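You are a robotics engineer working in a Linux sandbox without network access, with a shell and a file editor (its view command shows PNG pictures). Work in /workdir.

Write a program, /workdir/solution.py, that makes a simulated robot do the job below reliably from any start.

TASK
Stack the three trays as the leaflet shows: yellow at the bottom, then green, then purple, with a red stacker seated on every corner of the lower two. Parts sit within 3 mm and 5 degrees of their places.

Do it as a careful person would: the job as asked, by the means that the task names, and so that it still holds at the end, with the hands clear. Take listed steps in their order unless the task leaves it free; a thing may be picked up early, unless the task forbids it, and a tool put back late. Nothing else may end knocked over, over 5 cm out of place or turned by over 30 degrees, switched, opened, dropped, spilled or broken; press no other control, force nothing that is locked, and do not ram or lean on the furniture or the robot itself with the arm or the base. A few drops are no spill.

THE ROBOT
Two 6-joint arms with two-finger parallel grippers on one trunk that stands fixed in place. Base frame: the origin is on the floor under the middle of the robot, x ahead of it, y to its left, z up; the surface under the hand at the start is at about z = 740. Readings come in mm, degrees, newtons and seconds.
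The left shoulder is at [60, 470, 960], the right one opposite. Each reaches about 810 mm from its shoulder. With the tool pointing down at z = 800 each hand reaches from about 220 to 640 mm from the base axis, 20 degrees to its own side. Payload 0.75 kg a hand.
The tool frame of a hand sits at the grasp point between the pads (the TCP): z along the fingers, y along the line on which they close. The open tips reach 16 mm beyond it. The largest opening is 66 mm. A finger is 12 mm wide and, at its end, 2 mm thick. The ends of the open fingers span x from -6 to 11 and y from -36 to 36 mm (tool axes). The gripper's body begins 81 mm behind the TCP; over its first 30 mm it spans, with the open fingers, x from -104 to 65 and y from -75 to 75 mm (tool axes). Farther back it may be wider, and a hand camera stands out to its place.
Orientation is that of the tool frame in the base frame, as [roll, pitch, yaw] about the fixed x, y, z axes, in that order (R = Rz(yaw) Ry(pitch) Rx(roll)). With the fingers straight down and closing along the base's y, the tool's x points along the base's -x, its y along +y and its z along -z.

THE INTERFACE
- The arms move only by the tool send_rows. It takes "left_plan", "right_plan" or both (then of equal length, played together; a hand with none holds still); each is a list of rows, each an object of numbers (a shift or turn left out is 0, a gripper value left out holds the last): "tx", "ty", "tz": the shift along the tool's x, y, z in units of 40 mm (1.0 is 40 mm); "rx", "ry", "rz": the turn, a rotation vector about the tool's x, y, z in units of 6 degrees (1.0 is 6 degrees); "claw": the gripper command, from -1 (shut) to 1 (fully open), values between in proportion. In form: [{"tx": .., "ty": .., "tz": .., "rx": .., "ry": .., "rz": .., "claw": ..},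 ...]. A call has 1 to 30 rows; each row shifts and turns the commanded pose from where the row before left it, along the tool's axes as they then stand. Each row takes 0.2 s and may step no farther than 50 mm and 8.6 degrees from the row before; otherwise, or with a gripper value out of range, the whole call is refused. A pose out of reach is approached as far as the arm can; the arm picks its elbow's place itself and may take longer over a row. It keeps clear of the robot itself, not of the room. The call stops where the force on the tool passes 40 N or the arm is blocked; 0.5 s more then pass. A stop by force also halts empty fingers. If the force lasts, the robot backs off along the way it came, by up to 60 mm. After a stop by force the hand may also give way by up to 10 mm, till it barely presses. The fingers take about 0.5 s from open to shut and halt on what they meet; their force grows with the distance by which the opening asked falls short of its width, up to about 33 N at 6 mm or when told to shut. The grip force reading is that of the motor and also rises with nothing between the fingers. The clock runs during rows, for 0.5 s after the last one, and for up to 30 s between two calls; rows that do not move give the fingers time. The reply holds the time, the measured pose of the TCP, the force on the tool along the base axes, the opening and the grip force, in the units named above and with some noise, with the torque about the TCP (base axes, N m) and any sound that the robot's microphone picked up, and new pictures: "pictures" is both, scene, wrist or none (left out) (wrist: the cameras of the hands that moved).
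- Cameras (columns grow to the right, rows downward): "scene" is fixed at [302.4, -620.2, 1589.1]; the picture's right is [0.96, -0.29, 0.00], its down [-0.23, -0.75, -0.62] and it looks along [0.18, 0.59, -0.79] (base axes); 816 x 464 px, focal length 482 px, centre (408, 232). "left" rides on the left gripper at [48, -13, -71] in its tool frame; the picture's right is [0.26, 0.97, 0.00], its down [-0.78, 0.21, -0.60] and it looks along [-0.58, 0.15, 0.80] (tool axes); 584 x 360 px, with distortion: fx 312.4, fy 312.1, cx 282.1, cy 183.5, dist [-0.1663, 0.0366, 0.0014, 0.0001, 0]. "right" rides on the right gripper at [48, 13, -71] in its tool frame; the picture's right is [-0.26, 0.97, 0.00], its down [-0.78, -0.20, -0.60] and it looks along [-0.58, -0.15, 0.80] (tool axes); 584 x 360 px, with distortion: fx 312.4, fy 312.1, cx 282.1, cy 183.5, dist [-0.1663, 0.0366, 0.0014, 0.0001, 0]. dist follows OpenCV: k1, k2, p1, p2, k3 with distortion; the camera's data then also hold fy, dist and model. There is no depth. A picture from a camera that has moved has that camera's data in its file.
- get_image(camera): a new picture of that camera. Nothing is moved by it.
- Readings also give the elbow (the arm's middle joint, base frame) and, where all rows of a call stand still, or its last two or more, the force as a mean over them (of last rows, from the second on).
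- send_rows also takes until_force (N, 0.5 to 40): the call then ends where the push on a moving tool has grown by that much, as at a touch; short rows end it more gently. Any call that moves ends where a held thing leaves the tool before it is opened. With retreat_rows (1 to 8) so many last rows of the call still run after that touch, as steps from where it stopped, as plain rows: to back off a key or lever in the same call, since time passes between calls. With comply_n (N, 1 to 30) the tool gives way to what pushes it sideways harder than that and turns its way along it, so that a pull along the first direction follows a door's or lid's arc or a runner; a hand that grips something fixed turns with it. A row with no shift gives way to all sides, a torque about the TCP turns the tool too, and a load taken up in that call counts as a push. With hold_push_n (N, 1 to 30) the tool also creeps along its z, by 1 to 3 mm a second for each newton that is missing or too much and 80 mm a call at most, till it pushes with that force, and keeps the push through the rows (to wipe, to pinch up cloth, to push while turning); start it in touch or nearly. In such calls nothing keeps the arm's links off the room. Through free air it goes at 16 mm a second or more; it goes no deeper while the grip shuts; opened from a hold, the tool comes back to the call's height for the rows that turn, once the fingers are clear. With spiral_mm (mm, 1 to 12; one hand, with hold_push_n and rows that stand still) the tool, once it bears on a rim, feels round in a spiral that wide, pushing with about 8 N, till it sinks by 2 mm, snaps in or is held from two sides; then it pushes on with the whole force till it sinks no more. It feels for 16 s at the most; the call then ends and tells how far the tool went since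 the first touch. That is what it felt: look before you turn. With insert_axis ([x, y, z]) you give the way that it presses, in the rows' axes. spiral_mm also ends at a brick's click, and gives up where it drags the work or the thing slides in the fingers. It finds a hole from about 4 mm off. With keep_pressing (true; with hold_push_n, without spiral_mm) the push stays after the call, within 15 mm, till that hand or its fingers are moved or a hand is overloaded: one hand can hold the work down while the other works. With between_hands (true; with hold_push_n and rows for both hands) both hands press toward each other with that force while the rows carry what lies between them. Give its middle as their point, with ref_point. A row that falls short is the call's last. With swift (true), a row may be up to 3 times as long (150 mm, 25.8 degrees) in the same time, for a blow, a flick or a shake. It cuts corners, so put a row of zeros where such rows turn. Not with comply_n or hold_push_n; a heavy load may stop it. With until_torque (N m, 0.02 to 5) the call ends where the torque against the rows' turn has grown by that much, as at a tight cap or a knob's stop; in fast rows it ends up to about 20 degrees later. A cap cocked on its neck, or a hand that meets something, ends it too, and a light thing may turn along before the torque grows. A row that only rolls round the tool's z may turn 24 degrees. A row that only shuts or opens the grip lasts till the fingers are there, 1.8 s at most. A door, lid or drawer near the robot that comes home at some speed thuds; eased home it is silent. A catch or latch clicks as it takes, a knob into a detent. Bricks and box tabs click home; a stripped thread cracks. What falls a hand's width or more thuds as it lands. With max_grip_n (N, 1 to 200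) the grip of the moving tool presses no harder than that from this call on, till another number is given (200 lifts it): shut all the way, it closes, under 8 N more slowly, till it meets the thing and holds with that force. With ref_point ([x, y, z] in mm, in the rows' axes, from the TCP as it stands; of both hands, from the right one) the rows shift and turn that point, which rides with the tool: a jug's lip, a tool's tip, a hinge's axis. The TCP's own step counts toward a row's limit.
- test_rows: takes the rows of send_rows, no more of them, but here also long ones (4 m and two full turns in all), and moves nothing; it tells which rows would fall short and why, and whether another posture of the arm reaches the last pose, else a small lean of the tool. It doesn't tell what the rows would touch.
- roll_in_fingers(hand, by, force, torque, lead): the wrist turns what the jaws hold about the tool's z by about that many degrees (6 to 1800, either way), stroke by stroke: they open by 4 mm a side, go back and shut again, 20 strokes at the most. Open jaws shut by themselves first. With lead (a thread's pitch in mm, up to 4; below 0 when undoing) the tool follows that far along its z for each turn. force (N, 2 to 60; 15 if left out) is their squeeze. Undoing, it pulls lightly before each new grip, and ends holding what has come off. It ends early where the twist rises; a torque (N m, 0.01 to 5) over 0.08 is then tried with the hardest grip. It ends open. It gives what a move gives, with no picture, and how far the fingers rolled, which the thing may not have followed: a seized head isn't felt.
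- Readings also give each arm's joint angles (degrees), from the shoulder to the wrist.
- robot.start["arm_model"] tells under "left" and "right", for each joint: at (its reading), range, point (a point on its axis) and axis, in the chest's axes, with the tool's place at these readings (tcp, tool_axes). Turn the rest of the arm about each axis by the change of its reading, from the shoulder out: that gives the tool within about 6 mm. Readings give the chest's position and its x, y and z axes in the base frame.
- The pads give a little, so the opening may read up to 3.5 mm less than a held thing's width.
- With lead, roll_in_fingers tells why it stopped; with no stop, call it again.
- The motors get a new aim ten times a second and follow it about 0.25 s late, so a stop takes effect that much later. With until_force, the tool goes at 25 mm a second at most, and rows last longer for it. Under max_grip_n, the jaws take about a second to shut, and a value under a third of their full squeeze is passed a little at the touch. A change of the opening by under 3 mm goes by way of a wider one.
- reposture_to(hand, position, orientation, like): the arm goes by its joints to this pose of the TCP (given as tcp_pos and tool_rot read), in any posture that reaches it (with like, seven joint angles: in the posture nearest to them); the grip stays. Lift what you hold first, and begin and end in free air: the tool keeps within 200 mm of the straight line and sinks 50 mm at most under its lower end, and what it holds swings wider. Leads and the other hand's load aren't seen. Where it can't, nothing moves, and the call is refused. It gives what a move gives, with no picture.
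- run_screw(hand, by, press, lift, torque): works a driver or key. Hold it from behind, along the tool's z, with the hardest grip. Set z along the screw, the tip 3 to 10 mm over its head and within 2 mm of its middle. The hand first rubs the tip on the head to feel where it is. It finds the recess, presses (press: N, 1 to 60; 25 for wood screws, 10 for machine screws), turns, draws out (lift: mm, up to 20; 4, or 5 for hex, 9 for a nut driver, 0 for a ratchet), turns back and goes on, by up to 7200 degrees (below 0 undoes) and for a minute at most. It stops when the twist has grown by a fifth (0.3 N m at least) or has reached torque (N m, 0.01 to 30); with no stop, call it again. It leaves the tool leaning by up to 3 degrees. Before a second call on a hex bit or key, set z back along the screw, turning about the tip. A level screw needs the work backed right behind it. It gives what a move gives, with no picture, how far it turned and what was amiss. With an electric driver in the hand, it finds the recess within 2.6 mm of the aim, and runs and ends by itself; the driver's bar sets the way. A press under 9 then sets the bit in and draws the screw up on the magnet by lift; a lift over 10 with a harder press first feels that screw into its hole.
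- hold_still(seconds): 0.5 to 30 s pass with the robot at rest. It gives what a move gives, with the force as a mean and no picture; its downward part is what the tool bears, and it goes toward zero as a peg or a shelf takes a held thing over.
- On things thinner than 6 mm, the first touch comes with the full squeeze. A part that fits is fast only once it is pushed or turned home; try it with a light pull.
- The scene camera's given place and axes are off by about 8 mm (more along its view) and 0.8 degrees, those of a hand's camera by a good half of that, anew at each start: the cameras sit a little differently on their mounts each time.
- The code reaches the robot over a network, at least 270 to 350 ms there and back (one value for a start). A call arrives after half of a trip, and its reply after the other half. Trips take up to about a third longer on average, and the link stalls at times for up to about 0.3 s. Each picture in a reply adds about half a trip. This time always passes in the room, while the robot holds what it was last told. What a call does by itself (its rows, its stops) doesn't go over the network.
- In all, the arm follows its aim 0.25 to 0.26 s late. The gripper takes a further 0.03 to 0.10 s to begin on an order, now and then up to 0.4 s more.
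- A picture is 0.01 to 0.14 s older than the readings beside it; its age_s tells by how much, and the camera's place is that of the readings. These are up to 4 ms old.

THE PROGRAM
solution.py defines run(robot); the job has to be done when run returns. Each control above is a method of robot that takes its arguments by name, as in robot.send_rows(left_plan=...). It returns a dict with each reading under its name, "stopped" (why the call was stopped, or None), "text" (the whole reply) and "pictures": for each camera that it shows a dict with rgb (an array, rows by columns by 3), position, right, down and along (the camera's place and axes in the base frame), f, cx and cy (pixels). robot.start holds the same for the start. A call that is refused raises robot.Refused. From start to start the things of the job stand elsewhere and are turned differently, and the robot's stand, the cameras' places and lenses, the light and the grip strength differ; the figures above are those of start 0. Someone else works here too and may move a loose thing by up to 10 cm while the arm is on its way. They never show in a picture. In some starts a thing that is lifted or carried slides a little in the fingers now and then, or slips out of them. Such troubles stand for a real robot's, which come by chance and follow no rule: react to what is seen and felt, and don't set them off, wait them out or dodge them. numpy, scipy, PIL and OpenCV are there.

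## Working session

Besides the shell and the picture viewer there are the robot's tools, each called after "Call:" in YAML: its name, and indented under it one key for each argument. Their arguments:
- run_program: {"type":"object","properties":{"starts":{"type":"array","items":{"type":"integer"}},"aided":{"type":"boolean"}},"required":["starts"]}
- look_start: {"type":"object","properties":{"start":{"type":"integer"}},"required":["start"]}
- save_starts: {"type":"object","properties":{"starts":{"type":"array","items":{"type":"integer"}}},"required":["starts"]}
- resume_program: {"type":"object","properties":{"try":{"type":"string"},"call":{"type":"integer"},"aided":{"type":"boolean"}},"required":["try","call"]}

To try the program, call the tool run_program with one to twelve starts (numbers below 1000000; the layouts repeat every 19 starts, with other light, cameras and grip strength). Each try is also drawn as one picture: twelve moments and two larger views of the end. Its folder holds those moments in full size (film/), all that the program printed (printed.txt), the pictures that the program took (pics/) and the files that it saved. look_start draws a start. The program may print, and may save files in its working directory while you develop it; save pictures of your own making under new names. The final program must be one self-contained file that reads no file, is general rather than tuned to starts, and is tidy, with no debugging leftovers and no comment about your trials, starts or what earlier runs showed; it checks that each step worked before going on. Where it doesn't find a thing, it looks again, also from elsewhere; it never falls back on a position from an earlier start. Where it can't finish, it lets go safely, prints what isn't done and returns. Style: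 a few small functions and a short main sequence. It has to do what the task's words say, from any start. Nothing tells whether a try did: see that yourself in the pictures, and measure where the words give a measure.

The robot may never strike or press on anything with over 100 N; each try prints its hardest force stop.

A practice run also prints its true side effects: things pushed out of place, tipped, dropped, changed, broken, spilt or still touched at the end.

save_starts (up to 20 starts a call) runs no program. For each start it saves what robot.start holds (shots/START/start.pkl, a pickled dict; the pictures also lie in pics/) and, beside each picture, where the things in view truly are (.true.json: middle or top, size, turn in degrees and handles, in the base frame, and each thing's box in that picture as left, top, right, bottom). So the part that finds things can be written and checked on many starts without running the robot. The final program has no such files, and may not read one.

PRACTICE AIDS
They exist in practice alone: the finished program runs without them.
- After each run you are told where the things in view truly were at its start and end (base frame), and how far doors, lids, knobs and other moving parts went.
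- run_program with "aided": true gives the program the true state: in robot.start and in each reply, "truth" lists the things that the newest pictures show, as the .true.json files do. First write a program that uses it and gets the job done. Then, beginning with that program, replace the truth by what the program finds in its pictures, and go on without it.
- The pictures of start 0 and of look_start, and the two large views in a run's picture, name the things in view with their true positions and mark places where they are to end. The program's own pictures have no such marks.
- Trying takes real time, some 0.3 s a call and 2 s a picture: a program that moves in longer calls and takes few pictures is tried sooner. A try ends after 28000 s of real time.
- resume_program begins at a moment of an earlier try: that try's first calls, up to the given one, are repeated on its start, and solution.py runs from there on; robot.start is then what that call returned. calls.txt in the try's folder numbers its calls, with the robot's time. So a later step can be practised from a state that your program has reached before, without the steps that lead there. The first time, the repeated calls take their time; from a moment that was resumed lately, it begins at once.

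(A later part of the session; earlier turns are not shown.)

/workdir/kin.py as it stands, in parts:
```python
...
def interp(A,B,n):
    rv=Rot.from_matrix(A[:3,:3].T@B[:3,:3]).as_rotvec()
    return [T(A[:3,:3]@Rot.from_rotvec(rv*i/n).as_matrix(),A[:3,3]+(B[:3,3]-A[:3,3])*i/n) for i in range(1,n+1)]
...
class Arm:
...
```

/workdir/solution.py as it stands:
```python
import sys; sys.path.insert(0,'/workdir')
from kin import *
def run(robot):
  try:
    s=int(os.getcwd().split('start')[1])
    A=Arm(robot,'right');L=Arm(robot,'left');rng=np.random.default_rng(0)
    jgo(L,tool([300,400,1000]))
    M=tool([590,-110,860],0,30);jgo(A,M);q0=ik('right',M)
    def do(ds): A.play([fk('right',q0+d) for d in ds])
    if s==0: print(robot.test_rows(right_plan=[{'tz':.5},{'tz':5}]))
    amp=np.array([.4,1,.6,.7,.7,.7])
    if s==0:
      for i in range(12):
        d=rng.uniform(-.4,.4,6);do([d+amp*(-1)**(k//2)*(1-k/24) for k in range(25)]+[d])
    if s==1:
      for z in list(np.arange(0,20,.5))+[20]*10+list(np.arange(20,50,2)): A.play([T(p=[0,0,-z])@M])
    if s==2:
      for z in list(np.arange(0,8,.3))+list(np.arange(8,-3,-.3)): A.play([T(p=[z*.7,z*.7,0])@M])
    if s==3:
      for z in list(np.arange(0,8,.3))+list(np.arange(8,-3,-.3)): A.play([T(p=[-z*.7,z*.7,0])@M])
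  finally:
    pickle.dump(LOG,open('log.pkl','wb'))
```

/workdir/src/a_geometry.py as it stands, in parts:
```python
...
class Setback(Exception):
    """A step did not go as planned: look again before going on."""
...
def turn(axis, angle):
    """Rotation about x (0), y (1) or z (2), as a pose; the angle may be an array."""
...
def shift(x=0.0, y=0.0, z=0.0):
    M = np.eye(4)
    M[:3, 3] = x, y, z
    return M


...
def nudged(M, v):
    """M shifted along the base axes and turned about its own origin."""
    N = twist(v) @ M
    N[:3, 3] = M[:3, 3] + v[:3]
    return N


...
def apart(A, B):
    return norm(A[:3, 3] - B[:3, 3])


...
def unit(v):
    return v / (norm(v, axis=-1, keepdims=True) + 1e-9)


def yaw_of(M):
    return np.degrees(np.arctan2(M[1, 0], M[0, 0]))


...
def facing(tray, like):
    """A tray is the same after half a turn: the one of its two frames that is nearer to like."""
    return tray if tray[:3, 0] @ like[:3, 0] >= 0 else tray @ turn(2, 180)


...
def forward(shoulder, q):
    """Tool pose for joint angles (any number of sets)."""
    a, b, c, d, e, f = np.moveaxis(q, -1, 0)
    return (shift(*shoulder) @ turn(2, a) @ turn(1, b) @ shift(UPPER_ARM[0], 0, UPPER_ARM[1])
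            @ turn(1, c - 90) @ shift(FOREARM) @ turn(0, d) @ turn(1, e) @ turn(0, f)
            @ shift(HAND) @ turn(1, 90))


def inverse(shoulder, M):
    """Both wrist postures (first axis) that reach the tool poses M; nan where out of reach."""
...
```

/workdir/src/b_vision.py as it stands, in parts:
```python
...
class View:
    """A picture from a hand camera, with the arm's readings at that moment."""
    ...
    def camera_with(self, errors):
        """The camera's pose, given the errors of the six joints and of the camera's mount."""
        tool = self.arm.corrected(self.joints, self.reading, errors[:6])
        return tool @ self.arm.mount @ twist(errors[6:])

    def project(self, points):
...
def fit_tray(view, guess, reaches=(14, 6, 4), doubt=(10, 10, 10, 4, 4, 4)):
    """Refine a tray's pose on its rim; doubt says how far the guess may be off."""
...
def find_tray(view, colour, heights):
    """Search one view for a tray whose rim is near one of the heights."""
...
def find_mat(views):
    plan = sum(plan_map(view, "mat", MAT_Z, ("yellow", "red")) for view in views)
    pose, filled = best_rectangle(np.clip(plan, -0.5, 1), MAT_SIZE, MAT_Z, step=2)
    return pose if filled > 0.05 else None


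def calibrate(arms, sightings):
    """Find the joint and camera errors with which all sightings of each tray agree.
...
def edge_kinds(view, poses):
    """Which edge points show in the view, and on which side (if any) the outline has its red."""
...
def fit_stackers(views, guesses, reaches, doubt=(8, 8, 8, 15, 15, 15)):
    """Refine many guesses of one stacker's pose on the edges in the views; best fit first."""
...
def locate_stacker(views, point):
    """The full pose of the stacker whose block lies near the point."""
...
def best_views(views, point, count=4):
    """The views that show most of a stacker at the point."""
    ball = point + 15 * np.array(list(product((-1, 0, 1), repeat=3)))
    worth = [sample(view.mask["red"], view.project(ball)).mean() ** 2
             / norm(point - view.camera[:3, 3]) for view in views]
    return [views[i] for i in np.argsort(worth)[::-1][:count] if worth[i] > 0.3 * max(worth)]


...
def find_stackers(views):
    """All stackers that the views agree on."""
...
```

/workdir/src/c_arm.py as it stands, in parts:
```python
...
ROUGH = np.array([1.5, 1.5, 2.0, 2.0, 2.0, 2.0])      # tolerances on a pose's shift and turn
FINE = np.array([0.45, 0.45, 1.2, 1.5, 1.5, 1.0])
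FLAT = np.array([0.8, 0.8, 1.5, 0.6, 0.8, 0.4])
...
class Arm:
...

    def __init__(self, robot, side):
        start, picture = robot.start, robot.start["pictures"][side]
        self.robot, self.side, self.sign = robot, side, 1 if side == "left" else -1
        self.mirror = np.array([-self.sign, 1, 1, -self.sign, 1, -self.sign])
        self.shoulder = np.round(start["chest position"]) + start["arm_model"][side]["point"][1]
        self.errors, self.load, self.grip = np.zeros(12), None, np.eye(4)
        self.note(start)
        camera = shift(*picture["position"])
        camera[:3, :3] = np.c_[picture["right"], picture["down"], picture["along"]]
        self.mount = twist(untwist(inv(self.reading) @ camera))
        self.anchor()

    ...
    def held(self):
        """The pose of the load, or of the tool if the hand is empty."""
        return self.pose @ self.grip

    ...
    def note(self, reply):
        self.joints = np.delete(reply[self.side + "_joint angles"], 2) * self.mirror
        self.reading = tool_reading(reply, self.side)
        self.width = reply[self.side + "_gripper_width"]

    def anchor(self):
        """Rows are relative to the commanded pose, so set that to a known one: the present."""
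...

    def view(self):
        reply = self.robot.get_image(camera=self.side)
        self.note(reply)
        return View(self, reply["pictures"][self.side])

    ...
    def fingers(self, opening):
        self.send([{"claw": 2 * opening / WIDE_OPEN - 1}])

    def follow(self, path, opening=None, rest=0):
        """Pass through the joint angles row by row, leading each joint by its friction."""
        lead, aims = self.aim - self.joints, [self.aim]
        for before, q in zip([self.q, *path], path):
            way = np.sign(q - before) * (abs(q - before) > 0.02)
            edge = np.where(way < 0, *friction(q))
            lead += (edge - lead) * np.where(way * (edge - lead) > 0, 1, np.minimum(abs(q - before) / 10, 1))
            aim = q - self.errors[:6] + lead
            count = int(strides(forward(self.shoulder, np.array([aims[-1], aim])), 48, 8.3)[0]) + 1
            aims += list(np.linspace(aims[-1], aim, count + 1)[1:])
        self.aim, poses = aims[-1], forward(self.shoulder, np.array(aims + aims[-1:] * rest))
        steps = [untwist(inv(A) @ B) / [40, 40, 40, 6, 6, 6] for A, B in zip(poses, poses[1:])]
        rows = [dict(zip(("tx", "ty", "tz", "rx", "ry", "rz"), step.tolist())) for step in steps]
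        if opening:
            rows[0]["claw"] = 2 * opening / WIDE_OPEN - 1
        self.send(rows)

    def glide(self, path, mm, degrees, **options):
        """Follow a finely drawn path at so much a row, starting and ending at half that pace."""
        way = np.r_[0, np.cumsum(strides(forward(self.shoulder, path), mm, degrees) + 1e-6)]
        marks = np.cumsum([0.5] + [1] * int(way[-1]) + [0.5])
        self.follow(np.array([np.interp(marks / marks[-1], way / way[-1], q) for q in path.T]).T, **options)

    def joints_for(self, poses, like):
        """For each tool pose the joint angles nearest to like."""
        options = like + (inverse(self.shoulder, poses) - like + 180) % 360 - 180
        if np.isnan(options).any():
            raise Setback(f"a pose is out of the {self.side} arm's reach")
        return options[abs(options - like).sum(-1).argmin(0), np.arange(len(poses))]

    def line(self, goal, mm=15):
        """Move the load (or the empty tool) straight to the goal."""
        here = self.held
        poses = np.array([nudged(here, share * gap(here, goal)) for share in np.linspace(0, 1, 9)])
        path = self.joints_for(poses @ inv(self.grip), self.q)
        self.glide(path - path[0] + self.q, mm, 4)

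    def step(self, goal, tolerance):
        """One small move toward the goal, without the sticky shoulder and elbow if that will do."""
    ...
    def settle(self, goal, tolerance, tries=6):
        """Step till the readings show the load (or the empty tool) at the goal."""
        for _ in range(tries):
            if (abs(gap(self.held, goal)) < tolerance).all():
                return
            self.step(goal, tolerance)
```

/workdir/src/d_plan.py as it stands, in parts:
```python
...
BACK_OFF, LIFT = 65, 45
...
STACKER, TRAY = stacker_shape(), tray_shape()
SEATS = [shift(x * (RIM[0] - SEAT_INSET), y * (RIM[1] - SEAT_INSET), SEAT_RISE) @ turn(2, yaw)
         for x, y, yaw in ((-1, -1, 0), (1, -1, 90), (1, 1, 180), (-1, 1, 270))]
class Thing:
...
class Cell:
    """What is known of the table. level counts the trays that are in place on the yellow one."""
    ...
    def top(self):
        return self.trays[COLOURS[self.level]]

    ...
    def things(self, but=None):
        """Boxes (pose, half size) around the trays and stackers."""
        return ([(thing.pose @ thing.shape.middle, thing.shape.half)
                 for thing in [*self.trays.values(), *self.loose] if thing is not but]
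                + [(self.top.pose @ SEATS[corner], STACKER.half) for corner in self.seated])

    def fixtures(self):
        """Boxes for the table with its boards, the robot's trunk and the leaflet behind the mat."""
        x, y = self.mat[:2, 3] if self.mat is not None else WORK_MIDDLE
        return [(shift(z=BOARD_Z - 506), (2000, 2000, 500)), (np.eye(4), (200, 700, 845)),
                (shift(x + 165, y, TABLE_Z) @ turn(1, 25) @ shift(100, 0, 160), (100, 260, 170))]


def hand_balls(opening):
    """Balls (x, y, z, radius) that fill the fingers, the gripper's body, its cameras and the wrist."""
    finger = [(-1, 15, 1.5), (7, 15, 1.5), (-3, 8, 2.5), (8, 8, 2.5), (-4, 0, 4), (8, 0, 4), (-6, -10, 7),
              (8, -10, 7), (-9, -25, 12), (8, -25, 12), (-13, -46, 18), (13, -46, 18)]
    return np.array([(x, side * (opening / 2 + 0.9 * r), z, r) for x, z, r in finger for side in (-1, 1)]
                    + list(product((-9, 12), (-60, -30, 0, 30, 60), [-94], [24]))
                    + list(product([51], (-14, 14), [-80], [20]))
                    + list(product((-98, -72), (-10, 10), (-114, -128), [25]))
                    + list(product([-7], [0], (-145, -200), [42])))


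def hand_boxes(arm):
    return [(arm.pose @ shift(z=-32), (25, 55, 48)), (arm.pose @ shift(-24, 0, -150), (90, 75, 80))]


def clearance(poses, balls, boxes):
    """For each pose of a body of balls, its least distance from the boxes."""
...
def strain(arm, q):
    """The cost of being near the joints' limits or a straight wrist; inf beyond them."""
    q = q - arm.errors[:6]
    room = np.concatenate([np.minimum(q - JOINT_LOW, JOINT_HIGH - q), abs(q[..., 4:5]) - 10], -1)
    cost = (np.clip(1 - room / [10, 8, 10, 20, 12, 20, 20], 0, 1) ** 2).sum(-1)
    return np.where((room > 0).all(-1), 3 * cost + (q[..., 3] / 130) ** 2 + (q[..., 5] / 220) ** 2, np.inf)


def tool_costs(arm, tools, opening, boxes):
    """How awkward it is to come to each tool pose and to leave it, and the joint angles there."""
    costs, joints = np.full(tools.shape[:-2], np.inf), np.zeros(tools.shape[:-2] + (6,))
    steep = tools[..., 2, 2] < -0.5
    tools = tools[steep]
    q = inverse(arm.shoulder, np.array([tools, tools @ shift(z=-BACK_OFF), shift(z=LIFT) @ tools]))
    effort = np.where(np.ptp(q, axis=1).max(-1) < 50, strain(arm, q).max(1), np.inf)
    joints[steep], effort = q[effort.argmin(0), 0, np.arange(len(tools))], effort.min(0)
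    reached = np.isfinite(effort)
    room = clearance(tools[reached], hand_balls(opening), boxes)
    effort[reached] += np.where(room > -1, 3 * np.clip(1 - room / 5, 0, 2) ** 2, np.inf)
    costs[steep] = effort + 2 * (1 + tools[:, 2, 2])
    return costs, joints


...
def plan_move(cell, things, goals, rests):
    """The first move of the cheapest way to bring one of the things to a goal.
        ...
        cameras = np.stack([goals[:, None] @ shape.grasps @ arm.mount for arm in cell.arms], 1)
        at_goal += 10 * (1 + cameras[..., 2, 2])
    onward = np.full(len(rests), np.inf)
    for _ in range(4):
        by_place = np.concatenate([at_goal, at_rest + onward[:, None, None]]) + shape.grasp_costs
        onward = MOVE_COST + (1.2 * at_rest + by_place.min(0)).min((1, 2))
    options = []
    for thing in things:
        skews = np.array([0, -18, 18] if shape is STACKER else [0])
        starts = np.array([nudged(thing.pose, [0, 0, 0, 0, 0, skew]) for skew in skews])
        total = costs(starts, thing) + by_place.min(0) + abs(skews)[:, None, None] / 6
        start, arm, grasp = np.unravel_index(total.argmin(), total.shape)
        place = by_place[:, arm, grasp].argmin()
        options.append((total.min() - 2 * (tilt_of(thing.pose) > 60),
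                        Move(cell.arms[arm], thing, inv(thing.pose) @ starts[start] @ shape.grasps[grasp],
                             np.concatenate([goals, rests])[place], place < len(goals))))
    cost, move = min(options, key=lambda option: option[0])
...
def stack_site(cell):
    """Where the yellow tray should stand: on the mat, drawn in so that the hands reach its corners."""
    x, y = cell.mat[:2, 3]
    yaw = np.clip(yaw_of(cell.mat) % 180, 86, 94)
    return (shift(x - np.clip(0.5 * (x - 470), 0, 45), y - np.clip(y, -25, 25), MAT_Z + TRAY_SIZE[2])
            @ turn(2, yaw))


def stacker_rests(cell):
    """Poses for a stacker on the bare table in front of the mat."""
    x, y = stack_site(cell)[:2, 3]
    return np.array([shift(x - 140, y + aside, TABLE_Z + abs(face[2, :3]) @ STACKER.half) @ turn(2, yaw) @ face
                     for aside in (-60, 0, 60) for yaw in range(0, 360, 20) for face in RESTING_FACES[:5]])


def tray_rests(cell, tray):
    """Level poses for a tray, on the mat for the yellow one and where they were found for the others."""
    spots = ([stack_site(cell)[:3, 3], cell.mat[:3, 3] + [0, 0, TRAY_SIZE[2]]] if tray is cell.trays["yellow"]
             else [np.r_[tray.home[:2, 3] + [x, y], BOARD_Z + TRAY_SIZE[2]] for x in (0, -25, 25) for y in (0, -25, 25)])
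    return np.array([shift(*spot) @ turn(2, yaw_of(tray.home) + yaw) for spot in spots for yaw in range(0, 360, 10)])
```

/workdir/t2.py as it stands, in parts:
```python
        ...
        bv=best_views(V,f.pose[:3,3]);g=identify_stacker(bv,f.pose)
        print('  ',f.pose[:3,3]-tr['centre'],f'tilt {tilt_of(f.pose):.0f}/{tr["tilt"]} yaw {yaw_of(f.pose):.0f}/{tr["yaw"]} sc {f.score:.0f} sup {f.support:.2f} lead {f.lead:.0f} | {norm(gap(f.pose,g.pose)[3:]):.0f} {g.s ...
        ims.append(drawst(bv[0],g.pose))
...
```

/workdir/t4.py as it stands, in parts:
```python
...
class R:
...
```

```bash
cd /workdir && python3 - <<'E'
p='/workdir/src/d_plan.py';s=open(p).read()
s=s.replace("np.array([0, -18, 18] if","np.array([0, -15, 15, -30, 30] if")
s=s.replace("costs[steep] = effort + 2 * (1 + tools[:, 2, 2])","costs[steep] = effort + 20 * (1 + tools[:, 2, 2]) ** 2")
s=s.replace("[-94], [24]","[-94], [26]").replace("[-80], [20]","[-80], [22]").replace("(-114, -128), [25]","(-114, -128), [29]")
s=s.replace("[10, 8, 10, 20, 12, 20, 20]","[10, 10, 10, 20, 12, 20, 20]").replace("3 * cost +","5 * cost +")
open(p,'w').write(s)
E
cat > src/e_move.py <<'E'

# ---------------------------------------------------------------- getting about

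def levelled(arm, path):
    """The path with the wrist turned so that a carried tray leans no more than at its ends."""
    wrists = forward(arm.shoulder, path) @ shift(z=-HAND)
    ups = (wrists @ arm.grip)[:, :3, 2]
    rightings = np.degrees(np.cross(ups, np.linspace(ups[0], ups[-1], len(path))))
    wrists = np.array([nudged(wrist, np.r_[0, 0, 0, by]) for wrist, by in zip(wrists, rightings)])
    return arm.joints_for(wrists @ shift(z=HAND), path)


def travel(cell, arm, goal, **options):
    """Go to the joint angles in the lowest arch that keeps the hand and its load clear."""
    shares = np.linspace(0, 1, 31)[:, None]
    arch = np.minimum(4 * np.minimum(shares, 1 - shares), 1)
    boxes = cell.fixtures() + cell.things(but=arm.load) + hand_boxes(cell.other(arm))
    with_tray, paths = arm.load is not None and arm.load.shape is TRAY, []
    for rise in (0, 3, 6, 10, 15, 22, 30):
        path = arm.q + shares * (goal - arm.q) + rise * arch * [0, -1, 0.5, 0, 0, 0]
        path = levelled(arm, levelled(arm, path)) if with_tray else path
        tools = forward(arm.shoulder, path)
        room = clearance(tools, hand_balls(arm.width), boxes)
        if arm.load:
            room = np.minimum(room, clearance(tools @ arm.grip, arm.load.shape.balls, boxes))
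        wanted = np.interp(shares[:, 0], (0, 0.25, 0.75, 1), np.minimum((room[0] - 2, 30, 30, room[-1] - 2), 30))
        paths.append((min((room - wanted).min(), 0), path))
    pace = (28, 5) if with_tray else (45, 8)
    arm.glide(max(paths, key=lambda item: item[0])[1], *pace, **options)


def park(cell, arm):
    """Draw the hand back to its own side."""
    if arm.sign * arm.pose[1, 3] < 280 or arm.pose[2, 3] < 900:
        travel(cell, arm, np.array([-25 * arm.sign, 5, 100, 0, 75, np.clip(arm.q[5], -90, 90)]))


def go_to(cell, arm, tool, like, **options):
    """Take the tool to a pose by any way, after getting the other hand out of it."""
    other = cell.other(arm)
    if other.sign * (other.pose[1, 3] - tool[1, 3]) < 380:
        park(cell, other)
    travel(cell, arm, arm.joints_for(tool[None], like)[0], **options)


# ---------------------------------------------------------------- looking round

GAZES = np.array([turn(2, bearing) @ turn(1, slant) @ turn(2, roll) @ DOWN @ turn(0, -10)
                  for slant in (4, 17, 30, 43, 55) for bearing in range(0, 360, 30) for roll in range(0, 360, 20)])
CALIBRATION_LOOKS = [(310, (0, 60, -100)), (240, (35, 75, -55)), (320, (-35, 45, -15)),
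                     (240, (-30, 85, 25)), (320, (35, 40, 65)), (260, (0, 70, 105))]
SURVEY_SPOTS = [(400, 10), (620, -10), (620, -160), (480, -160), (340, -160), (340, -310), (480, -310),
                (620, -310), (620, -460), (480, -460), (340, -460),
                (420, 130), (600, 150), (590, 280), (380, 280), (380, 420), (590, 420)]


def look(cell, target, distance=330, arm=None, wrist=None, outward=(0, 0, 1)):
    """A view of the target from about the outward direction, or with the wrist's joints as given."""
    arm = arm or (cell.left if target[1] > 30 else cell.right)
    tools = shift(*target) @ GAZES @ turn(0, 10) @ shift(z=-distance) @ turn(0, -10) @ inv(arm.mount)
    q = inverse(arm.shoulder, tools)[0]
    room = clearance(tools, hand_balls(WIDE_OPEN), cell.fixtures() + cell.things())
    cost = np.where(room > 25, strain(arm, q), np.inf)
    if wrist:
        cost += norm(np.nan_to_num(q[:, 3:] - wrist), axis=1) / 10
    else:
        cost += 8 * norm(GAZES[:, :3, :3] @ turn(0, 10)[:3, 2] + unit(np.array(outward)), axis=1)
        cost += norm(np.nan_to_num(q - arm.q), axis=1) / 60
    if np.isinf(cost.min()):
        raise Setback("found no place to look from")
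    go_to(cell, arm, tools[cost.argmin()], q[cost.argmin()], opening=WIDE_OPEN, rest=2)
    return arm.view()


def spot_tray(views, colour):
    """The best fit of a tray in the views that show most of its colour, or None."""
    heights = BOARD_Z + 15 + TRAY_PITCH * np.arange(COLOURS.index(colour) + 1)
    fits = [find_tray(view, colour, heights) for view in sorted(views, key=lambda v: -v.mask[colour].sum())[:3]]
    return max(filter(None, fits), key=lambda fit: fit.sides + fit.support, default=None)


def calibrate_arms(cell):
    """Look at the yellow tray in many postures to learn how the readings err; find the mat too."""
    park(cell, cell.right)
    fits = (spot_tray([look(cell, (*spot, BOARD_Z), 370, cell.left if spot[1] > -30 else None)], "yellow")
            for spot in [WORK_MIDDLE] + SURVEY_SPOTS)
    first = next(filter(None, fits), None)
    if first is None:
        raise Setback("the yellow tray is nowhere to be seen")
    target, views = (*first.pose[:2, 3], BOARD_Z), []
    for arm in cell.arms:
        views += [look(cell, target, distance, arm, wrist) for distance, wrist in CALIBRATION_LOOKS]
    sightings = [(view, "yellow", fit) for view in views for fit in [spot_tray([view], "yellow")] if fit]
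    agreeing = [view.arm for (view, _, _), misfit in zip(sightings, sightings and calibrate(cell.arms, sightings))
                if misfit < 5]
    if min(agreeing.count(arm) for arm in cell.arms) < 5:
        raise Setback("the views of the yellow tray do not agree")
    for view in views:
        view.camera = view.camera_with(view.arm.errors)
    cell.mat = find_mat(views)
    if cell.mat is None:
        raise Setback("the mat is nowhere to be seen")


def sits(stacker, seat):
    off = gap(stacker, seat)
    return norm(off[:2]) < 4 and abs(off[2]) < 4 and norm(off[3:]) < 7


def make_sure(cell, views, fit):
    """Look closely at a doubtful stacker till it is plain which way round it lies; None if it is none."""
    for outward in ((-1, -1, 2), (-1, 1, 2), (0, 0, 1)):
        if fit.lead > 10 and fit.support > 0.55:
            break
        point = fit.pose[:3, 3]
        with suppress(Setback):
            views.append(look(cell, point, 220, outward=outward))
        fit = locate_stacker(best_views(views, point, 5), point)
    return fit if fit.lead > 4 and fit.support > 0.5 else None


def survey(cell):
    """Find the trays that are not built in and the stackers, and tell which of these are seated."""
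    if cell.mat is None:
        calibrate_arms(cell)
    views = [look(cell, (*spot, BOARD_Z)) for spot in SURVEY_SPOTS]
    for colour in COLOURS[cell.level:]:
        fit = spot_tray(views, colour)
        if fit is None:
            raise Setback(f"the {colour} tray is nowhere to be seen")
        tray = cell.trays.setdefault(colour, Thing(f"{colour} tray", TRAY, fit.pose))
        tray.pose = facing(fit.pose, tray.pose)
    fits = [make_sure(cell, views, fit) for fit in find_stackers(views) if abs(fit.pose[1, 3]) < 560 or fit.lead > 10]
    cell.seated, cell.loose = set(), []
    for fit in filter(None, fits):
        corners = {i for i, seat in enumerate(SEATS) if sits(fit.pose, cell.top.pose @ seat)}
        beneath = any(apart(fit.pose, cell.top.pose @ shift(z=-TRAY_PITCH) @ seat) < 15 for seat in SEATS)
        cell.seated |= corners
        if not corners and not beneath:
            cell.loose.append(Thing("stacker", STACKER, fit.pose))
    cell.known = True

E
cat > src/f_job.py <<'E'

# ---------------------------------------------------------------- handling things

class Moved(Setback):
    """A thing was seen somewhat off its place: plan anew, but there is no need to search."""


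def seen_pose(view, thing, guess, doubt):
    """The pose of a thing that should be near the guess, or None if the view does not show it there."""
    if thing.shape is TRAY:
        fit = fit_tray(view, guess, (10, 6, 4), doubt)
        return fit.pose if fit.sides >= 2 and fit.support > 0.6 else None
    guesses = [nudged(guess, [0, 0, 0, 0, 0, yaw]) for yaw in (0, -15, 15)]
    fit = fit_stackers([view], guesses, (8, 6, 4, 3, 2, 1.5), doubt)[0]
    return fit.pose if fit.support > 0.45 else None


def check_grip(arm, view, doubt=(6, 6, 6, 12, 12, 12)):
    """Measure how the load sits in the fingers."""
    pose = seen_pose(view, arm.load, arm.held, doubt)
    if pose is None:
        raise Setback(f"the {arm.load.name} does not show in the fingers")
    arm.grip = inv(arm.pose) @ pose


def pick(cell, move):
    """Look at the thing from close by, grip it, lift it and see that it is held."""
    arm, thing, shape = move.arm, move.thing, move.thing.shape
    tool = thing.pose @ move.grasp
    like = tool_costs(arm, tool[None], 0, [])[1][0]
    go_to(cell, arm, tool @ shift(z=-BACK_OFF), like, opening=WIDE_OPEN, rest=1)
    pose = seen_pose(arm.view(), thing, thing.pose, (8, 8, 0.7, 0.5, 0.5, 10))
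    if pose is None:
        raise Setback(f"the {thing.name} is not where it was")
    thing.pose, moved = pose, norm(gap(thing.pose, pose)) > 9
    if moved:
        raise Moved(f"the {thing.name} has shifted")
    tool = pose @ move.grasp
    arm.line(tool @ shift(z=-25), opening=shape.opening)
    arm.settle(tool @ shift(z=-25), ROUGH)
    arm.line(tool, 10)
    arm.settle(tool, ROUGH, 2)
    arm.fingers(0)
    if not shape.widths[0] < arm.width < shape.widths[1]:
        let_go(arm, shape.opening)
        raise Setback(f"the fingers did not get the {thing.name}")
    arm.load, arm.grip = thing, inv(arm.pose) @ pose
    arm.line(shift(z=LIFT) @ arm.held)
    check_grip(arm, arm.view())


def let_go(arm, opening):
    """Open the fingers and draw them back the way they point."""
    if arm.load:
        arm.load.pose = arm.held
    arm.load, arm.grip = None, np.eye(4)
    arm.fingers(opening)
    arm.line(arm.pose @ shift(z=-BACK_OFF))


def carry(cell, arm, place, rise):
    """Bring the load to so high above the place, if it can be put there the way it is held."""
    tool = place @ inv(arm.grip)
    cost, q = tool_costs(arm, tool[None], arm.width, [])
    if np.isinf(cost[0]):
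        raise Setback(f"the {arm.load.name} is held too awkwardly")
    go_to(cell, arm, shift(z=rise) @ tool, q[0], rest=1)


def set_down(cell, arm, place):
    carry(cell, arm, place, 35)
    check_grip(arm, arm.view())
    arm.line(shift(z=9) @ place)
    arm.settle(shift(z=7) @ place, 1.5 * ROUGH, 3)
    arm.settle(shift(z=0.5) @ place, [3, 3, 1.2, 2, 2, 3], 2)
    let_go(arm, arm.load.shape.opening)


def lower(arm, place, rises, tolerance):
    """Lower the load onto the place by steps; False if something stops it on the way."""
    for rise in rises:
        arm.step(shift(z=rise) @ place, tolerance)
        if arm.held[2, 3] > place[2, 3] + rise + 4:
            return False
    return True


def seat_stacker(cell, arm, corner):
    """Line the held stacker up with the rim as both show in one picture, slip it on and check it."""
    tray, stacker = cell.top, arm.load

    def seat_in(view):
        pose = seen_pose(view, tray, tray.pose, (8, 8, 0.3, 0.15, 0.15, 4))
        if pose is None:
            raise Setback(f"the {tray.name} is not where it was")
        return pose @ SEATS[corner]

    carry(cell, arm, tray.pose @ SEATS[corner], 38)
    for _ in range(3):
        for rise, tolerance in ((SLOT_DEPTH + 9, ROUGH), (SLOT_DEPTH + 3, FINE)):
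            view = arm.view()
            check_grip(arm, view)
            seat = seat_in(view)
            arm.settle(shift(z=rise) @ seat, tolerance)
        if lower(arm, seat, (9.5, 7, 4, 1), FINE):
            break
        arm.line(shift(z=30) @ seat, 8)
    else:
        raise Setback("the stacker does not go onto the rim")
    let_go(arm, STACKER.opening)
    view = arm.view()
    pose = seen_pose(view, stacker, seat, (4, 4, 4, 12, 12, 12))
    if pose is None or not sits(pose, seat_in(view)):
        raise Setback("the stacker does not sit on its corner")
    cell.loose.remove(stacker)
    cell.seated.add(corner)


def seat_tray(cell, arm, place):
    """Lower the held tray between the stackers' fences while the other hand's camera watches."""
    tray, watcher = arm.load, cell.other(arm)
    view = look(cell, place[:3, 3] - [0, 0, 15], 340, watcher, outward=(-0.15, watcher.sign, 1.1))
    below = seen_pose(view, cell.top, cell.top.pose, (8, 8, 4, 2, 2, 4))
    if below is None:
        raise Setback(f"the {cell.top.name} is not where it was")
    place = facing(below, place) @ shift(z=TRAY_PITCH)
    tool = place @ inv(arm.grip)
    travel(cell, arm, arm.joints_for((shift(z=40) @ tool)[None], tool_costs(arm, tool[None], 0, [])[1][0])[0], rest=2)
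    for rise in (FENCE_HEIGHT + 12, FENCE_HEIGHT + 4):
        check_grip(arm, watcher.view())
        arm.settle(shift(z=rise) @ place, FLAT)
    if not lower(arm, place, (11, 7, 3.5, 0.5), FLAT):
        raise Setback(f"the {tray.name} does not go between the fences")
    let_go(arm, TRAY.opening)
    pose = seen_pose(watcher.view(), tray, place, (8, 8, 8, 4, 4, 4))
    if pose is None or abs(act(inv(place) @ pose, RIM_CORNERS) - RIM_CORNERS).max() > 4:
        raise Setback(f"the {tray.name} does not sit on its stackers")
    tray.pose = shift(*pose[:2, 3], cell.top.pose[2, 3] + TRAY_PITCH) @ turn(2, yaw_of(pose))
    cell.level, cell.seated = cell.level + 1, set()


# ---------------------------------------------------------------- the job

def move_tray(cell, tray, goal, finish):
    move = plan_move(cell, [tray], np.array([goal, goal @ turn(2, 180)]), tray_rests(cell, tray))
    pick(cell, move)
    if move.final and finish is seat_tray:
        return seat_tray(cell, move.arm, move.place)
    set_down(cell, move.arm, move.place)
    pose = seen_pose(look(cell, move.place[:3, 3], 300, move.arm), tray, move.place, (10, 10, 4, 2, 2, 5))
    if pose is None:
        raise Setback(f"the {tray.name} is not where it was put")
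    tray.pose = pose


def add_stacker(cell):
    """Take a stacker one move nearer to the farthest empty corner."""
    corner = max(set(range(4)) - cell.seated, key=lambda i: (cell.top.pose @ SEATS[i])[:2, 3] @ [1, -0.2])
    move = plan_move(cell, cell.loose, (cell.top.pose @ SEATS[corner])[None], stacker_rests(cell))
    pick(cell, move)
    if move.final:
        seat_stacker(cell, move.arm, corner)
    else:
        set_down(cell, move.arm, move.place)


def next_step(cell):
    """Do the first thing that is still to be done."""
    if not cell.known:
        return survey(cell)
    site = stack_site(cell)
    off = gap(facing(cell.top.pose, site), site)
    if cell.level == 0 and not cell.seated and (norm(off[:3]) > 20 or norm(off[3:]) > 7):
        move_tray(cell, cell.top, site, set_down)
    elif len(cell.seated) < 4:
        add_stacker(cell)
    else:
        move_tray(cell, cell.trays[COLOURS[cell.level + 1]], cell.top.pose @ shift(z=TRAY_PITCH), seat_tray)


def run(robot):
    cv2.setNumThreads(1)
    cell = Cell(robot)
    while cell.level < 2:
        try:
            next_step(cell)
        except Moved as setback:
            print(setback)
    for arm in cell.arms:
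        park(cell, arm)
E
python3 - <<'E'
p='/workdir/src/c_arm.py';s=open(p).read()
s=s.replace("def line(self, goal, mm=15):","def line(self, goal, mm=15, **options):").replace("self.glide(path - path[0] + self.q, mm, 4)","self.glide(path - path[0] + self.q, mm, 4, **options)")
open(p,'w').write(s)
E
ls runs/006_start4 runs/006_start4/pics | head -30; head -5 runs/006_start4/calls.txt | cut -c1-200; df -h /workdir | tail -1; python3 -c "
import pickle;L=pickle.load(open('runs/005_start0/log.pkl','rb'));print(L[3].keys());print(L[3]['text']);print(L[3].get('truth',[0])[0])"
```

```text
runs/006_start4:
calls.txt
film
film.png
log.pkl
pics
printed.txt
solution.py

runs/006_start4/pics:
000_left.json
000_left.png
000_right.json
000_right.png
000_scene.json
000_scene.png
002_right.json
002_right.png
002_scene.json
002_scene.png
003_left.json
003_left.png
005_left.json
005_left.png
007_left.json
007_left.png
008_left.json
008_left.png
010_left.json
010_left.png
1 3.3 s send_rows
2 5.3 s send_rows
3 12.2 s send_rows
4 19.0 s send_rows
5 23.4 s send_rows
/dev/vda        252G  1.8G   80G   3% /
dict_keys(['stopped', 'text', 'clock', 'left_tcp_pos', 'left_tool_rot', 'left_contact_force', 'left_mean force', 'left_ft_torque', 'left_gripper_width', 'left_grip_force', 'left_joint angles', 'left_elbow', 'right_tcp_pos', 'right_tool_rot', 'right_contact_force', 'right_mean force', 'right_ft_torque', 'right_gripper_width', 'right_grip_force', 'right_joint angles', 'right_elbow', "right joints allow a turn about the tool's z of", 'chest position', 'chest axes', 'truth', 'pictures', 'cmd', 'side'])
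clock: 7.8
left_tcp_pos: [349.0, 299.4, 996.3]
left_tool_rot: [179.9, -0.9, -179.8]
left_contact_force: [5.6, -4.2, 1.1]
left_mean force: [6.51, -4.22, 1.19]
left_ft_torque: [0.16, 0.15, 0.0]
left_gripper_width: 65.9
left_grip_force: 0.0
left_joint angles: [30.3, -2.6, 0.0, 105.4, 0.4, 78.1, 30.4]
left_elbow: [100.2, 447.1, 1261.9]
right_tcp_pos: [360.1, -287.5, 774.2]
right_tool_rot: [-179.8, 0.8, -127.9]
right_contact_force: [-0.2, -0.2, 7.0]
right_mean force: [0.71, -0.06, 5.73]
right_ft_torque: [-0.01, 0.02, -0.05]
right_gripper_width: 33.3
right_grip_force: 33.3
right_joint angles: [31.3, 22.4, 0.0, 121.0, 0.0, 35.9, -20.8]
right_elbow: [204.9, -382.1, 1215.1]
right joints allow a turn about the tool's z of: [190.0, -150.0]
chest position: [0.0, -0.0, 960.1]
chest axes: [[1.0, 0.0, 0.0001], [0.0, 1.0, -0.0001], [-0.0001, 0.0001, 1.0]]
{'name': 'egg tray', 'centre': [539.0, -68.0, 755.0], 'size': [240.0, 150.0, 20.0], 'yaw': -166.0, 'tilt': 0, 'foot_top_z': [745.0, 765.0]}
```

```bash
cd /workdir && cat > dev.py <<'E'
"""development only: tracing of the program's functions"""
import pickle,time,traceback,os,json
import numpy as np
def instrument(G):
    np.set_printoptions(precision=1,suppress=True,linewidth=200)
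    S=dict(n=0,clock=0,depth=0,truth=None);out=open('trace.txt','w',buffering=1);rec=open('rec.pkl','wb')
    def say(*a): print(f"{S['n']:4d} {S['clock']:6.1f}",'  '*S['depth'],*a,file=out)
    def keep(*a): pickle.dump(a,rec);rec.flush()
    def P(M): return 'None' if M is None else f"{M[:3,3]} y{G['yaw_of'](M):.1f} t{G['tilt_of'](M):.1f}"
    def tr(M,tray):
        if M is None or not S['truth']: return ''
        c=(M@G['shift'](z=-10*tray))[:3,3];T=[t for t in S['truth'] if (t['size'][0]==240)==tray and 'board' not in t['name'] and 'mat' not in t['name']]
        if not T: return ''
        t=min(T,key=lambda t:np.linalg.norm(t['centre']-c));return f" | err {c-t['centre']} y{t['yaw']} t{t['tilt']}"
    G['say']=say
    class Robot:
        def __init__(s,r): s.r=r;s.start=r.start;s.Refused=r.Refused
        def __getattr__(s,k):
            def f(**kw):
                try: r=getattr(s.r,k)(**kw)
                except s.Refused as e: S['n']+=1;say('REFUSED',k,e);raise
                S['n']+=1;S['clock']=r.get('clock',S['clock'])
                if r.get('pictures'): S['truth']=r.get('truth')
                if r.get('stopped'): say('STOPPED',r['stopped'])
                for l in r['text'].split('\n'):
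                    if any(w in l for w in('sound','heard','thud','reach')): say('TEXT',l)
                keep('reply',S['n'],k,{a:b for a,b in r.items() if a not in('pictures','text')})
                return r
            return f
    def wrap(owner,name,before=None,after=None):
        f=owner[name] if isinstance(owner,dict) else getattr(owner,name)
        def g(*a,**k):
            if before: before(*a,**k)
            S['depth']+=bool(before)
            try: r=f(*a,**k)
            finally: S['depth']-=bool(before)
            if after: after(r,*a,**k)
            return r
        owner.__setitem__(name,g) if isinstance(owner,dict) else setattr(owner,name,g)
    gap=G['gap'];inv=np.linalg.inv
    def v(r,s,arm,p): s.n=S['n'];keep('view',s.n,dict(side=arm.side,camera=s.camera,lens=s.lens,joints=s.joints,reading=s.reading,mount=arm.mount,errors=arm.errors,width=arm.width))
    wrap(G['View'],'__init__',after=v)
    A=G['Arm']
    wrap(A,'follow',after=lambda r,s,path,**k:keep('follow',S['n'],s.side,np.array(path)[-2:],len(path),s.aim-s.joints,s.q))
    wrap(A,'step',after=lambda r,s,goal,tol:say('step',gap(goal,s.held),'lead',s.aim-s.joints))
    wrap(A,'line',after=lambda r,s,goal,*a,**k:say('line',gap(goal,s.held),'lead',s.aim-s.joints))
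    wrap(A,'fingers',after=lambda r,s,o:say('fingers',o,s.width))
    wrap(G,'travel',after=lambda r,c,arm,goal,**k:say('travel',arm.side,np.round(goal).astype(int),gap(G['forward'](arm.shoulder,goal),arm.pose)))
    wrap(G,'calibrate',after=lambda r,arms,s:say('calibrate',r,*[a.errors for a in arms]))
    wrap(G,'find_stackers',after=lambda r,vs:(keep('find',S['n'],[x.n for x in vs]),[say('found',P(f.pose),f'sup {f.support:.2f} lead {f.lead:.0f}') for f in r]))
    wrap(G,'fit_tray',after=lambda r,*a,**k:S.update(q=f'sides {r.sides} sup {r.support:.2f}'))
    wrap(G,'fit_stackers',after=lambda r,*a,**k:S.update(q=f'sup {r[0].support:.2f} sc {r[0].score:.0f}'))
    def sp(r,view,thing,guess,doubt):
        keep('seen',S['n'],view.n,thing.name,guess,doubt,r);say('seen',thing.name,P(r),'' if r is None else gap(guess,r),S['q'],tr(r,'tray' in thing.name))
    wrap(G,'seen_pose',after=sp)
    wrap(G,'survey',lambda c:say('SURVEY'),lambda r,c:[say('mat',P(c.mat),c.seated)]+[say(' ',t.name,P(t.pose)) for t in[*c.trays.values(),*c.loose]])
    wrap(G,'pick',lambda c,m:say('PICK',m.arm.side,m.thing.name,P(m.thing.pose),'tool',P(m.thing.pose@m.grasp),'to',P(m.place),m.final))
    for n in('seat_stacker','seat_tray','set_down','recover','inspect'):
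        if n in G: wrap(G,n,lambda *a,n=n:say(n.upper()),lambda *a,n=n:say(n,'ok'))
    def si(s,*a): Exception.__init__(s,*a);say('SETBACK',*a)
    G['Setback'].__init__=si
    run=G['run']
    def main(robot):
        try: run(Robot(robot))
        except Exception as e: say(traceback.format_exc());print('EXC',repr(e))
        say('END');print('t',S['clock'],'calls',S['n'])
    G['run']=main
def records(d):
    f=open(d+'/rec.pkl','rb');R=[]
    while True:
        try: R.append(pickle.load(f))
        except Exception: return R
E
cat > build.sh <<'E'
#!/bin/bash
# build.sh [final]
cd /workdir; cat src/*.py > solution.py
[ "$1" = final ] || cat >> solution.py <<'X'


import sys; sys.path.insert(0, '/workdir'); import dev; dev.instrument(globals())
X
python3 -m py_compile solution.py && wc -l solution.py
E
cat > off.py <<'E'
# offline helpers: exec(open('off.py').read())
import glob,sys,time,pickle,dev
from PIL import Image
exec(''.join(open(f).read() for f in sorted(glob.glob('/workdir/src/*.py'))))
np.set_printoptions(precision=2,suppress=True,linewidth=200)
class Run:
    def __init__(s,d):
        s.d=glob.glob(f'/workdir/runs/{d}')[0];s.R=dev.records(s.d);s.V={r[1]:r[2] for r in s.R if r[0]=='view'};s.seen=[r[1:] for r in s.R if r[0]=='seen'];s.reply={r[1]:r[3] for r in s.R if r[0]=='reply'}
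    def view(s,n):
        m=s.V[n];a=Arm.__new__(Arm);a.__dict__.update({k:m[k] for k in('side','joints','reading','mount','errors','width')});a.shoulder=np.array([60,470 if a.side=='left' else -470,960.]);a.load=None;a.grip=np.eye(4)
        L=m['lens'];v=View(a,dict(rgb=np.array(Image.open(f'{s.d}/pics/{n:03d}_{a.side}.png').convert('RGB')),f=L[0],fy=L[1],cx=L[2],cy=L[3],dist=L[4:]));v.n=n;return v
def draw(v,items,k=1.0,gain=1.3):
    im=cv2.resize(np.clip(v.rgb*gain,0,255).astype('u1'),None,fx=k,fy=k,interpolation=cv2.INTER_CUBIC)
    def dot(u,c): cv2.circle(im,tuple(np.clip(np.rint((u+.5)*k-.5),-9999,9999).astype(int).tolist()),1,c,-1)
    for name,P in items:
        if P is None: continue
        if 'tray' in name:
            C=act(P,RIM_CORNERS)
            for i in range(4):
                for u in v.project(np.linspace(C[i-1],C[i],30)): dot(u,(0,0,255))
        else:
            sh,sd=edge_kinds(v,P[None])
            for u,a,b in zip(v.project(act(P,EDGE_POINTS)),sh[0],sd[0]):
                if a: dot(u,(0,255,255) if b else (255,255,0))
    cv2.putText(im,str(v.n),(4,14),0,.5,(255,255,255),2);cv2.putText(im,str(v.n),(4,14),0,.5,(0,0,0),1);return im
def sheet(ims,cols,f='/workdir/v/a.png'):
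    ims=list(ims)+[np.zeros_like(ims[0])]*(-len(ims)%cols);Image.fromarray(np.vstack([np.hstack(ims[i:i+cols]) for i in range(0,len(ims),cols)])).save(f)
E
cat > show.py <<'E'
# show.py scale cols run n n ... [run n ...]: pictures with the fitted poses
exec(open('/workdir/off.py').read())
ims=[]
for a in sys.argv[3:]:
    if '_' in a: R=Run(a);continue
    n=int(a);ims.append(draw(R.view(n),[(s[2],s[5] if s[5] is not None else s[3]) for s in R.seen if s[1]==n],float(sys.argv[1])))
sheet(ims,int(sys.argv[2]))
E
chmod +x build.sh; ./build.sh
```

```text
1174 solution.py
```

Call:
run_program:
  starts: [1,5,0]
  aided: true

```text
start 1: the program ran to its end; ended at 6 s after 4 calls; force stops 0; side effects: none; picture: runs/011_start1/film.png
truly, at the start (base frame, mm): egg tray middle [481.0, -74.0, 755.0], turned -180.0 degrees; pea soup tray middle [523.0, 316.0, 765.0], turned -93.0 degrees; berry puree tray middle [347.0, 325.0, 765.0], turned -93.0 degrees; corner stacker middle [336.0, -215.0, 776.0], turned -95.0 degrees; corner stacker middle [347.0, -310.0, 776.0], turned -169.0 degrees; corner stacker middle [281.0, -375.0, 776.0], turned -152.0 degrees; corner stacker middle [425.0, -264.0, 776.0], turned 73.0 degrees; corner stacker middle [432.0, -362.0, 776.0], turned 62.0 degrees; corner stacker middle [583.0, -190.0, 761.0], turned 127.0 degrees; corner stacker middle [499.0, -344.0, 776.0], turned 52.0 degrees; corner stacker middle [498.0, -443.0, 761.0], turned -45.0 degrees; green mat middle [479.0, -15.0, 742.0], turned -90.0 degrees; stacker board middle [402.0, -294.0, 747.0], turned -95.0 degrees; tray board middle [435.0, 321.0, 747.0], turned -93.0 degrees; stacking leaflet middle [769.0, 19.0, 873.0], turned -99.0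 degrees
truly, at the end (base frame, mm): egg tray middle [481.0, -74.0, 755.0], turned -180.0 degrees; pea soup tray middle [523.0, 316.0, 765.0], turned -93.0 degrees; berry puree tray middle [347.0, 325.0, 765.0], turned -93.0 degrees; corner stacker middle [336.0, -215.0, 776.0], turned -95.0 degrees; corner stacker middle [347.0, -310.0, 776.0], turned -169.0 degrees; corner stacker middle [281.0, -375.0, 776.0], turned -152.0 degrees; corner stacker middle [425.0, -264.0, 776.0], turned 73.0 degrees; corner stacker middle [432.0, -362.0, 776.0], turned 62.0 degrees; corner stacker middle [583.0, -190.0, 761.0], turned 127.0 degrees; corner stacker middle [499.0, -344.0, 776.0], turned 52.0 degrees; corner stacker middle [498.0, -443.0, 761.0], turned -45.0 degrees; green mat middle [479.0, -15.0, 742.0], turned -90.0 degrees; stacker board middle [402.0, -294.0, 747.0], turned -95.0 degrees; stacking leaflet middle [769.0, 19.0, 873.0], turned -99.0 degrees; tray board middle [435.0, 321.0, 747.0], turned -93.0 degrees
EXC KeyError('left_joint angles')
t 5.7 calls 4

start 5: the program ran to its end; ended at 8 s after 5 calls; force stops 0; side effects: none; picture: runs/011_start5/film.png
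truly, at the start (base frame, mm): egg tray middle [470.0, 39.0, 755.0], turned -85.0 degrees; pea soup tray middle [518.0, 387.0, 765.0], turned -83.0 degrees; berry puree tray middle [343.0, 367.0, 765.0], turned -83.0 degrees; corner stacker middle [345.0, -107.0, 757.0], turned -10.0 degrees; corner stacker middle [348.0, -267.0, 776.0], turned 2.0 degrees; corner stacker middle [325.0, -354.0, 776.0], turned 77.0 degrees; corner stacker middle [417.0, -248.0, 776.0], turned -79.0 degrees; corner stacker middle [423.0, -337.0, 776.0], turned 92.0 degrees; corner stacker middle [562.0, -197.0, 761.0], turned -58.0 degrees; corner stacker middle [522.0, -300.0, 776.0], turned -80.0 degrees; corner stacker middle [525.0, -364.0, 776.0], turned -144.0 degrees; stacker board middle [420.0, -265.0, 747.0], turned -88.0 degrees; green mat middle [470.0, 39.0, 742.0], turned -85.0 degrees
truly, at the end (base frame, mm): egg tray middle [470.0, 39.0, 755.0], turned -85.0 degrees; pea soup tray middle [518.0, 387.0, 765.0], turned -83.0 degrees; berry puree tray middle [343.0, 367.0, 765.0], turned -83.0 degrees; corner stacker middle [345.0, -107.0, 757.0], turned -10.0 degrees; corner stacker middle [348.0, -267.0, 776.0], turned 2.0 degrees; corner stacker middle [325.0, -354.0, 776.0], turned 77.0 degrees; corner stacker middle [417.0, -248.0, 776.0], turned -79.0 degrees; corner stacker middle [423.0, -337.0, 776.0], turned 92.0 degrees; corner stacker middle [562.0, -197.0, 761.0], turned -58.0 degrees; corner stacker middle [522.0, -300.0, 776.0], turned -80.0 degrees; corner stacker middle [525.0, -364.0, 776.0], turned -144.0 degrees; stacker board middle [420.0, -265.0, 747.0], turned -88.0 degrees; green mat middle [470.0, 39.0, 742.0], turned -85.0 degrees;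 stacking leaflet middle [754.0, 103.0, 873.0], turned -82.0 degrees
EXC KeyError('left_joint angles')
t 7.5 calls 5

start 0: the program ran to its end; ended at 6 s after 4 calls; force stops 0; side effects: none; picture: runs/011_start0/film.png
truly, at the start (base frame, mm): egg tray middle [539.0, -68.0, 755.0], turned -166.0 degrees; pea soup tray middle [614.0, 280.0, 765.0], turned -99.0 degrees; berry puree tray middle [440.0, 308.0, 765.0], turned -99.0 degrees; corner stacker middle [356.0, -290.0, 761.0], turned -38.0 degrees; corner stacker middle [518.0, -349.0, 776.0], turned 131.0 degrees; corner stacker middle [460.0, -403.0, 776.0], turned 78.0 degrees; corner stacker middle [538.0, -280.0, 776.0], turned -163.0 degrees; corner stacker middle [581.0, -418.0, 776.0], turned 107.0 degrees; corner stacker middle [607.0, -259.0, 776.0], turned -73.0 degrees; corner stacker middle [648.0, -307.0, 776.0], turned -49.0 degrees; corner stacker middle [668.0, -386.0, 776.0], turned -119.0 degrees; stacker board middle [560.0, -349.0, 747.0], turned -73.0 degrees; green mat middle [568.0, -23.0, 742.0], turned -92.0 degrees; tray board middle [527.0, 294.0, 747.0], turned -99.0 degrees
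truly, at the end (base frame, mm): egg tray middle [539.0, -68.0, 755.0], turned -166.0 degrees; pea soup tray middle [614.0, 280.0, 765.0], turned -99.0 degrees; berry puree tray middle [440.0, 308.0, 765.0], turned -99.0 degrees; corner stacker middle [356.0, -290.0, 761.0], turned -38.0 degrees; corner stacker middle [518.0, -349.0, 776.0], turned 131.0 degrees; corner stacker middle [460.0, -403.0, 776.0], turned 78.0 degrees; corner stacker middle [538.0, -280.0, 776.0], turned -163.0 degrees; corner stacker middle [581.0, -418.0, 776.0], turned 107.0 degrees; corner stacker middle [607.0, -259.0, 776.0], turned -73.0 degrees; corner stacker middle [648.0, -307.0, 776.0], turned -49.0 degrees; corner stacker middle [668.0, -386.0, 776.0], turned -119.0 degrees; green mat middle [568.0, -23.0, 742.0], turned -92.0 degrees; stacker board middle [560.0, -349.0, 747.0], turned -73.0 degrees; tray board middle [527.0, 294.0, 747.0], turned -99.0 degrees; stacking leaflet middle [852.0, -14.0, 873.0], turned -92.0 degrees
EXC KeyError('left_joint angles')
t 5.9 calls 4
```

```bash
cd /workdir && cat > ed.py <<'E'
import glob
def rep(a,b,n=1):
    hits=0
    for p in sorted(glob.glob('/workdir/src/*.py')):
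        s=open(p).read();k=s.count(a)
        if k: hits+=k;open(p,'w').write(s.replace(a,b))
    if hits!=n and n: print('!! hits',hits,a[:70])
def redef(name,text):
    """replace a top-level def or method"""
    import re
    for p in sorted(glob.glob('/workdir/src/*.py')):
        L=open(p).read().split('\n')
        for i,l in enumerate(L):
            m=re.match(r'( *)def '+name+r'\(',l)
            if m:
                j=i+1
                while j<len(L) and (not L[j].strip() or len(L[j])-len(L[j].lstrip())>len(m[1])): j+=1
                while not L[j-1].strip(): j-=1
                if not text:
                    while j<len(L) and not L[j].strip(): j+=1
                L[i:j]=text.strip('\n').split('\n') if text else [];open(p,'w').write('\n'.join(L));return
    print('!! no def',name)
E
python3 - <<'E'
from ed import *
redef('view','''
    def view(self):
        return View(self, self.send([{"tz": 0}], pictures="wrist")["pictures"][self.side])
''')
redef('send','''
    def send(self, rows, **options):
        for first in range(0, len(rows), 30):
            reply = self.robot.send_rows(**{self.side + "_plan": rows[first:first + 30]}, **options)
            self.note(reply)
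            if reply["stopped"] or "out of reach" in reply["text"]:
                self.anchor()
                raise Setback(f"the {self.side} arm stopped: {reply['stopped'] or 'out of reach'}")
        return reply
''')
rep(", rest=0)",")");rep("np.array(aims + aims[-1:] * rest)","np.array(aims)");rep(", rest=2","",2);rep(", rest=1","",2)
E
./build.sh
```

```text
1173 solution.py
```

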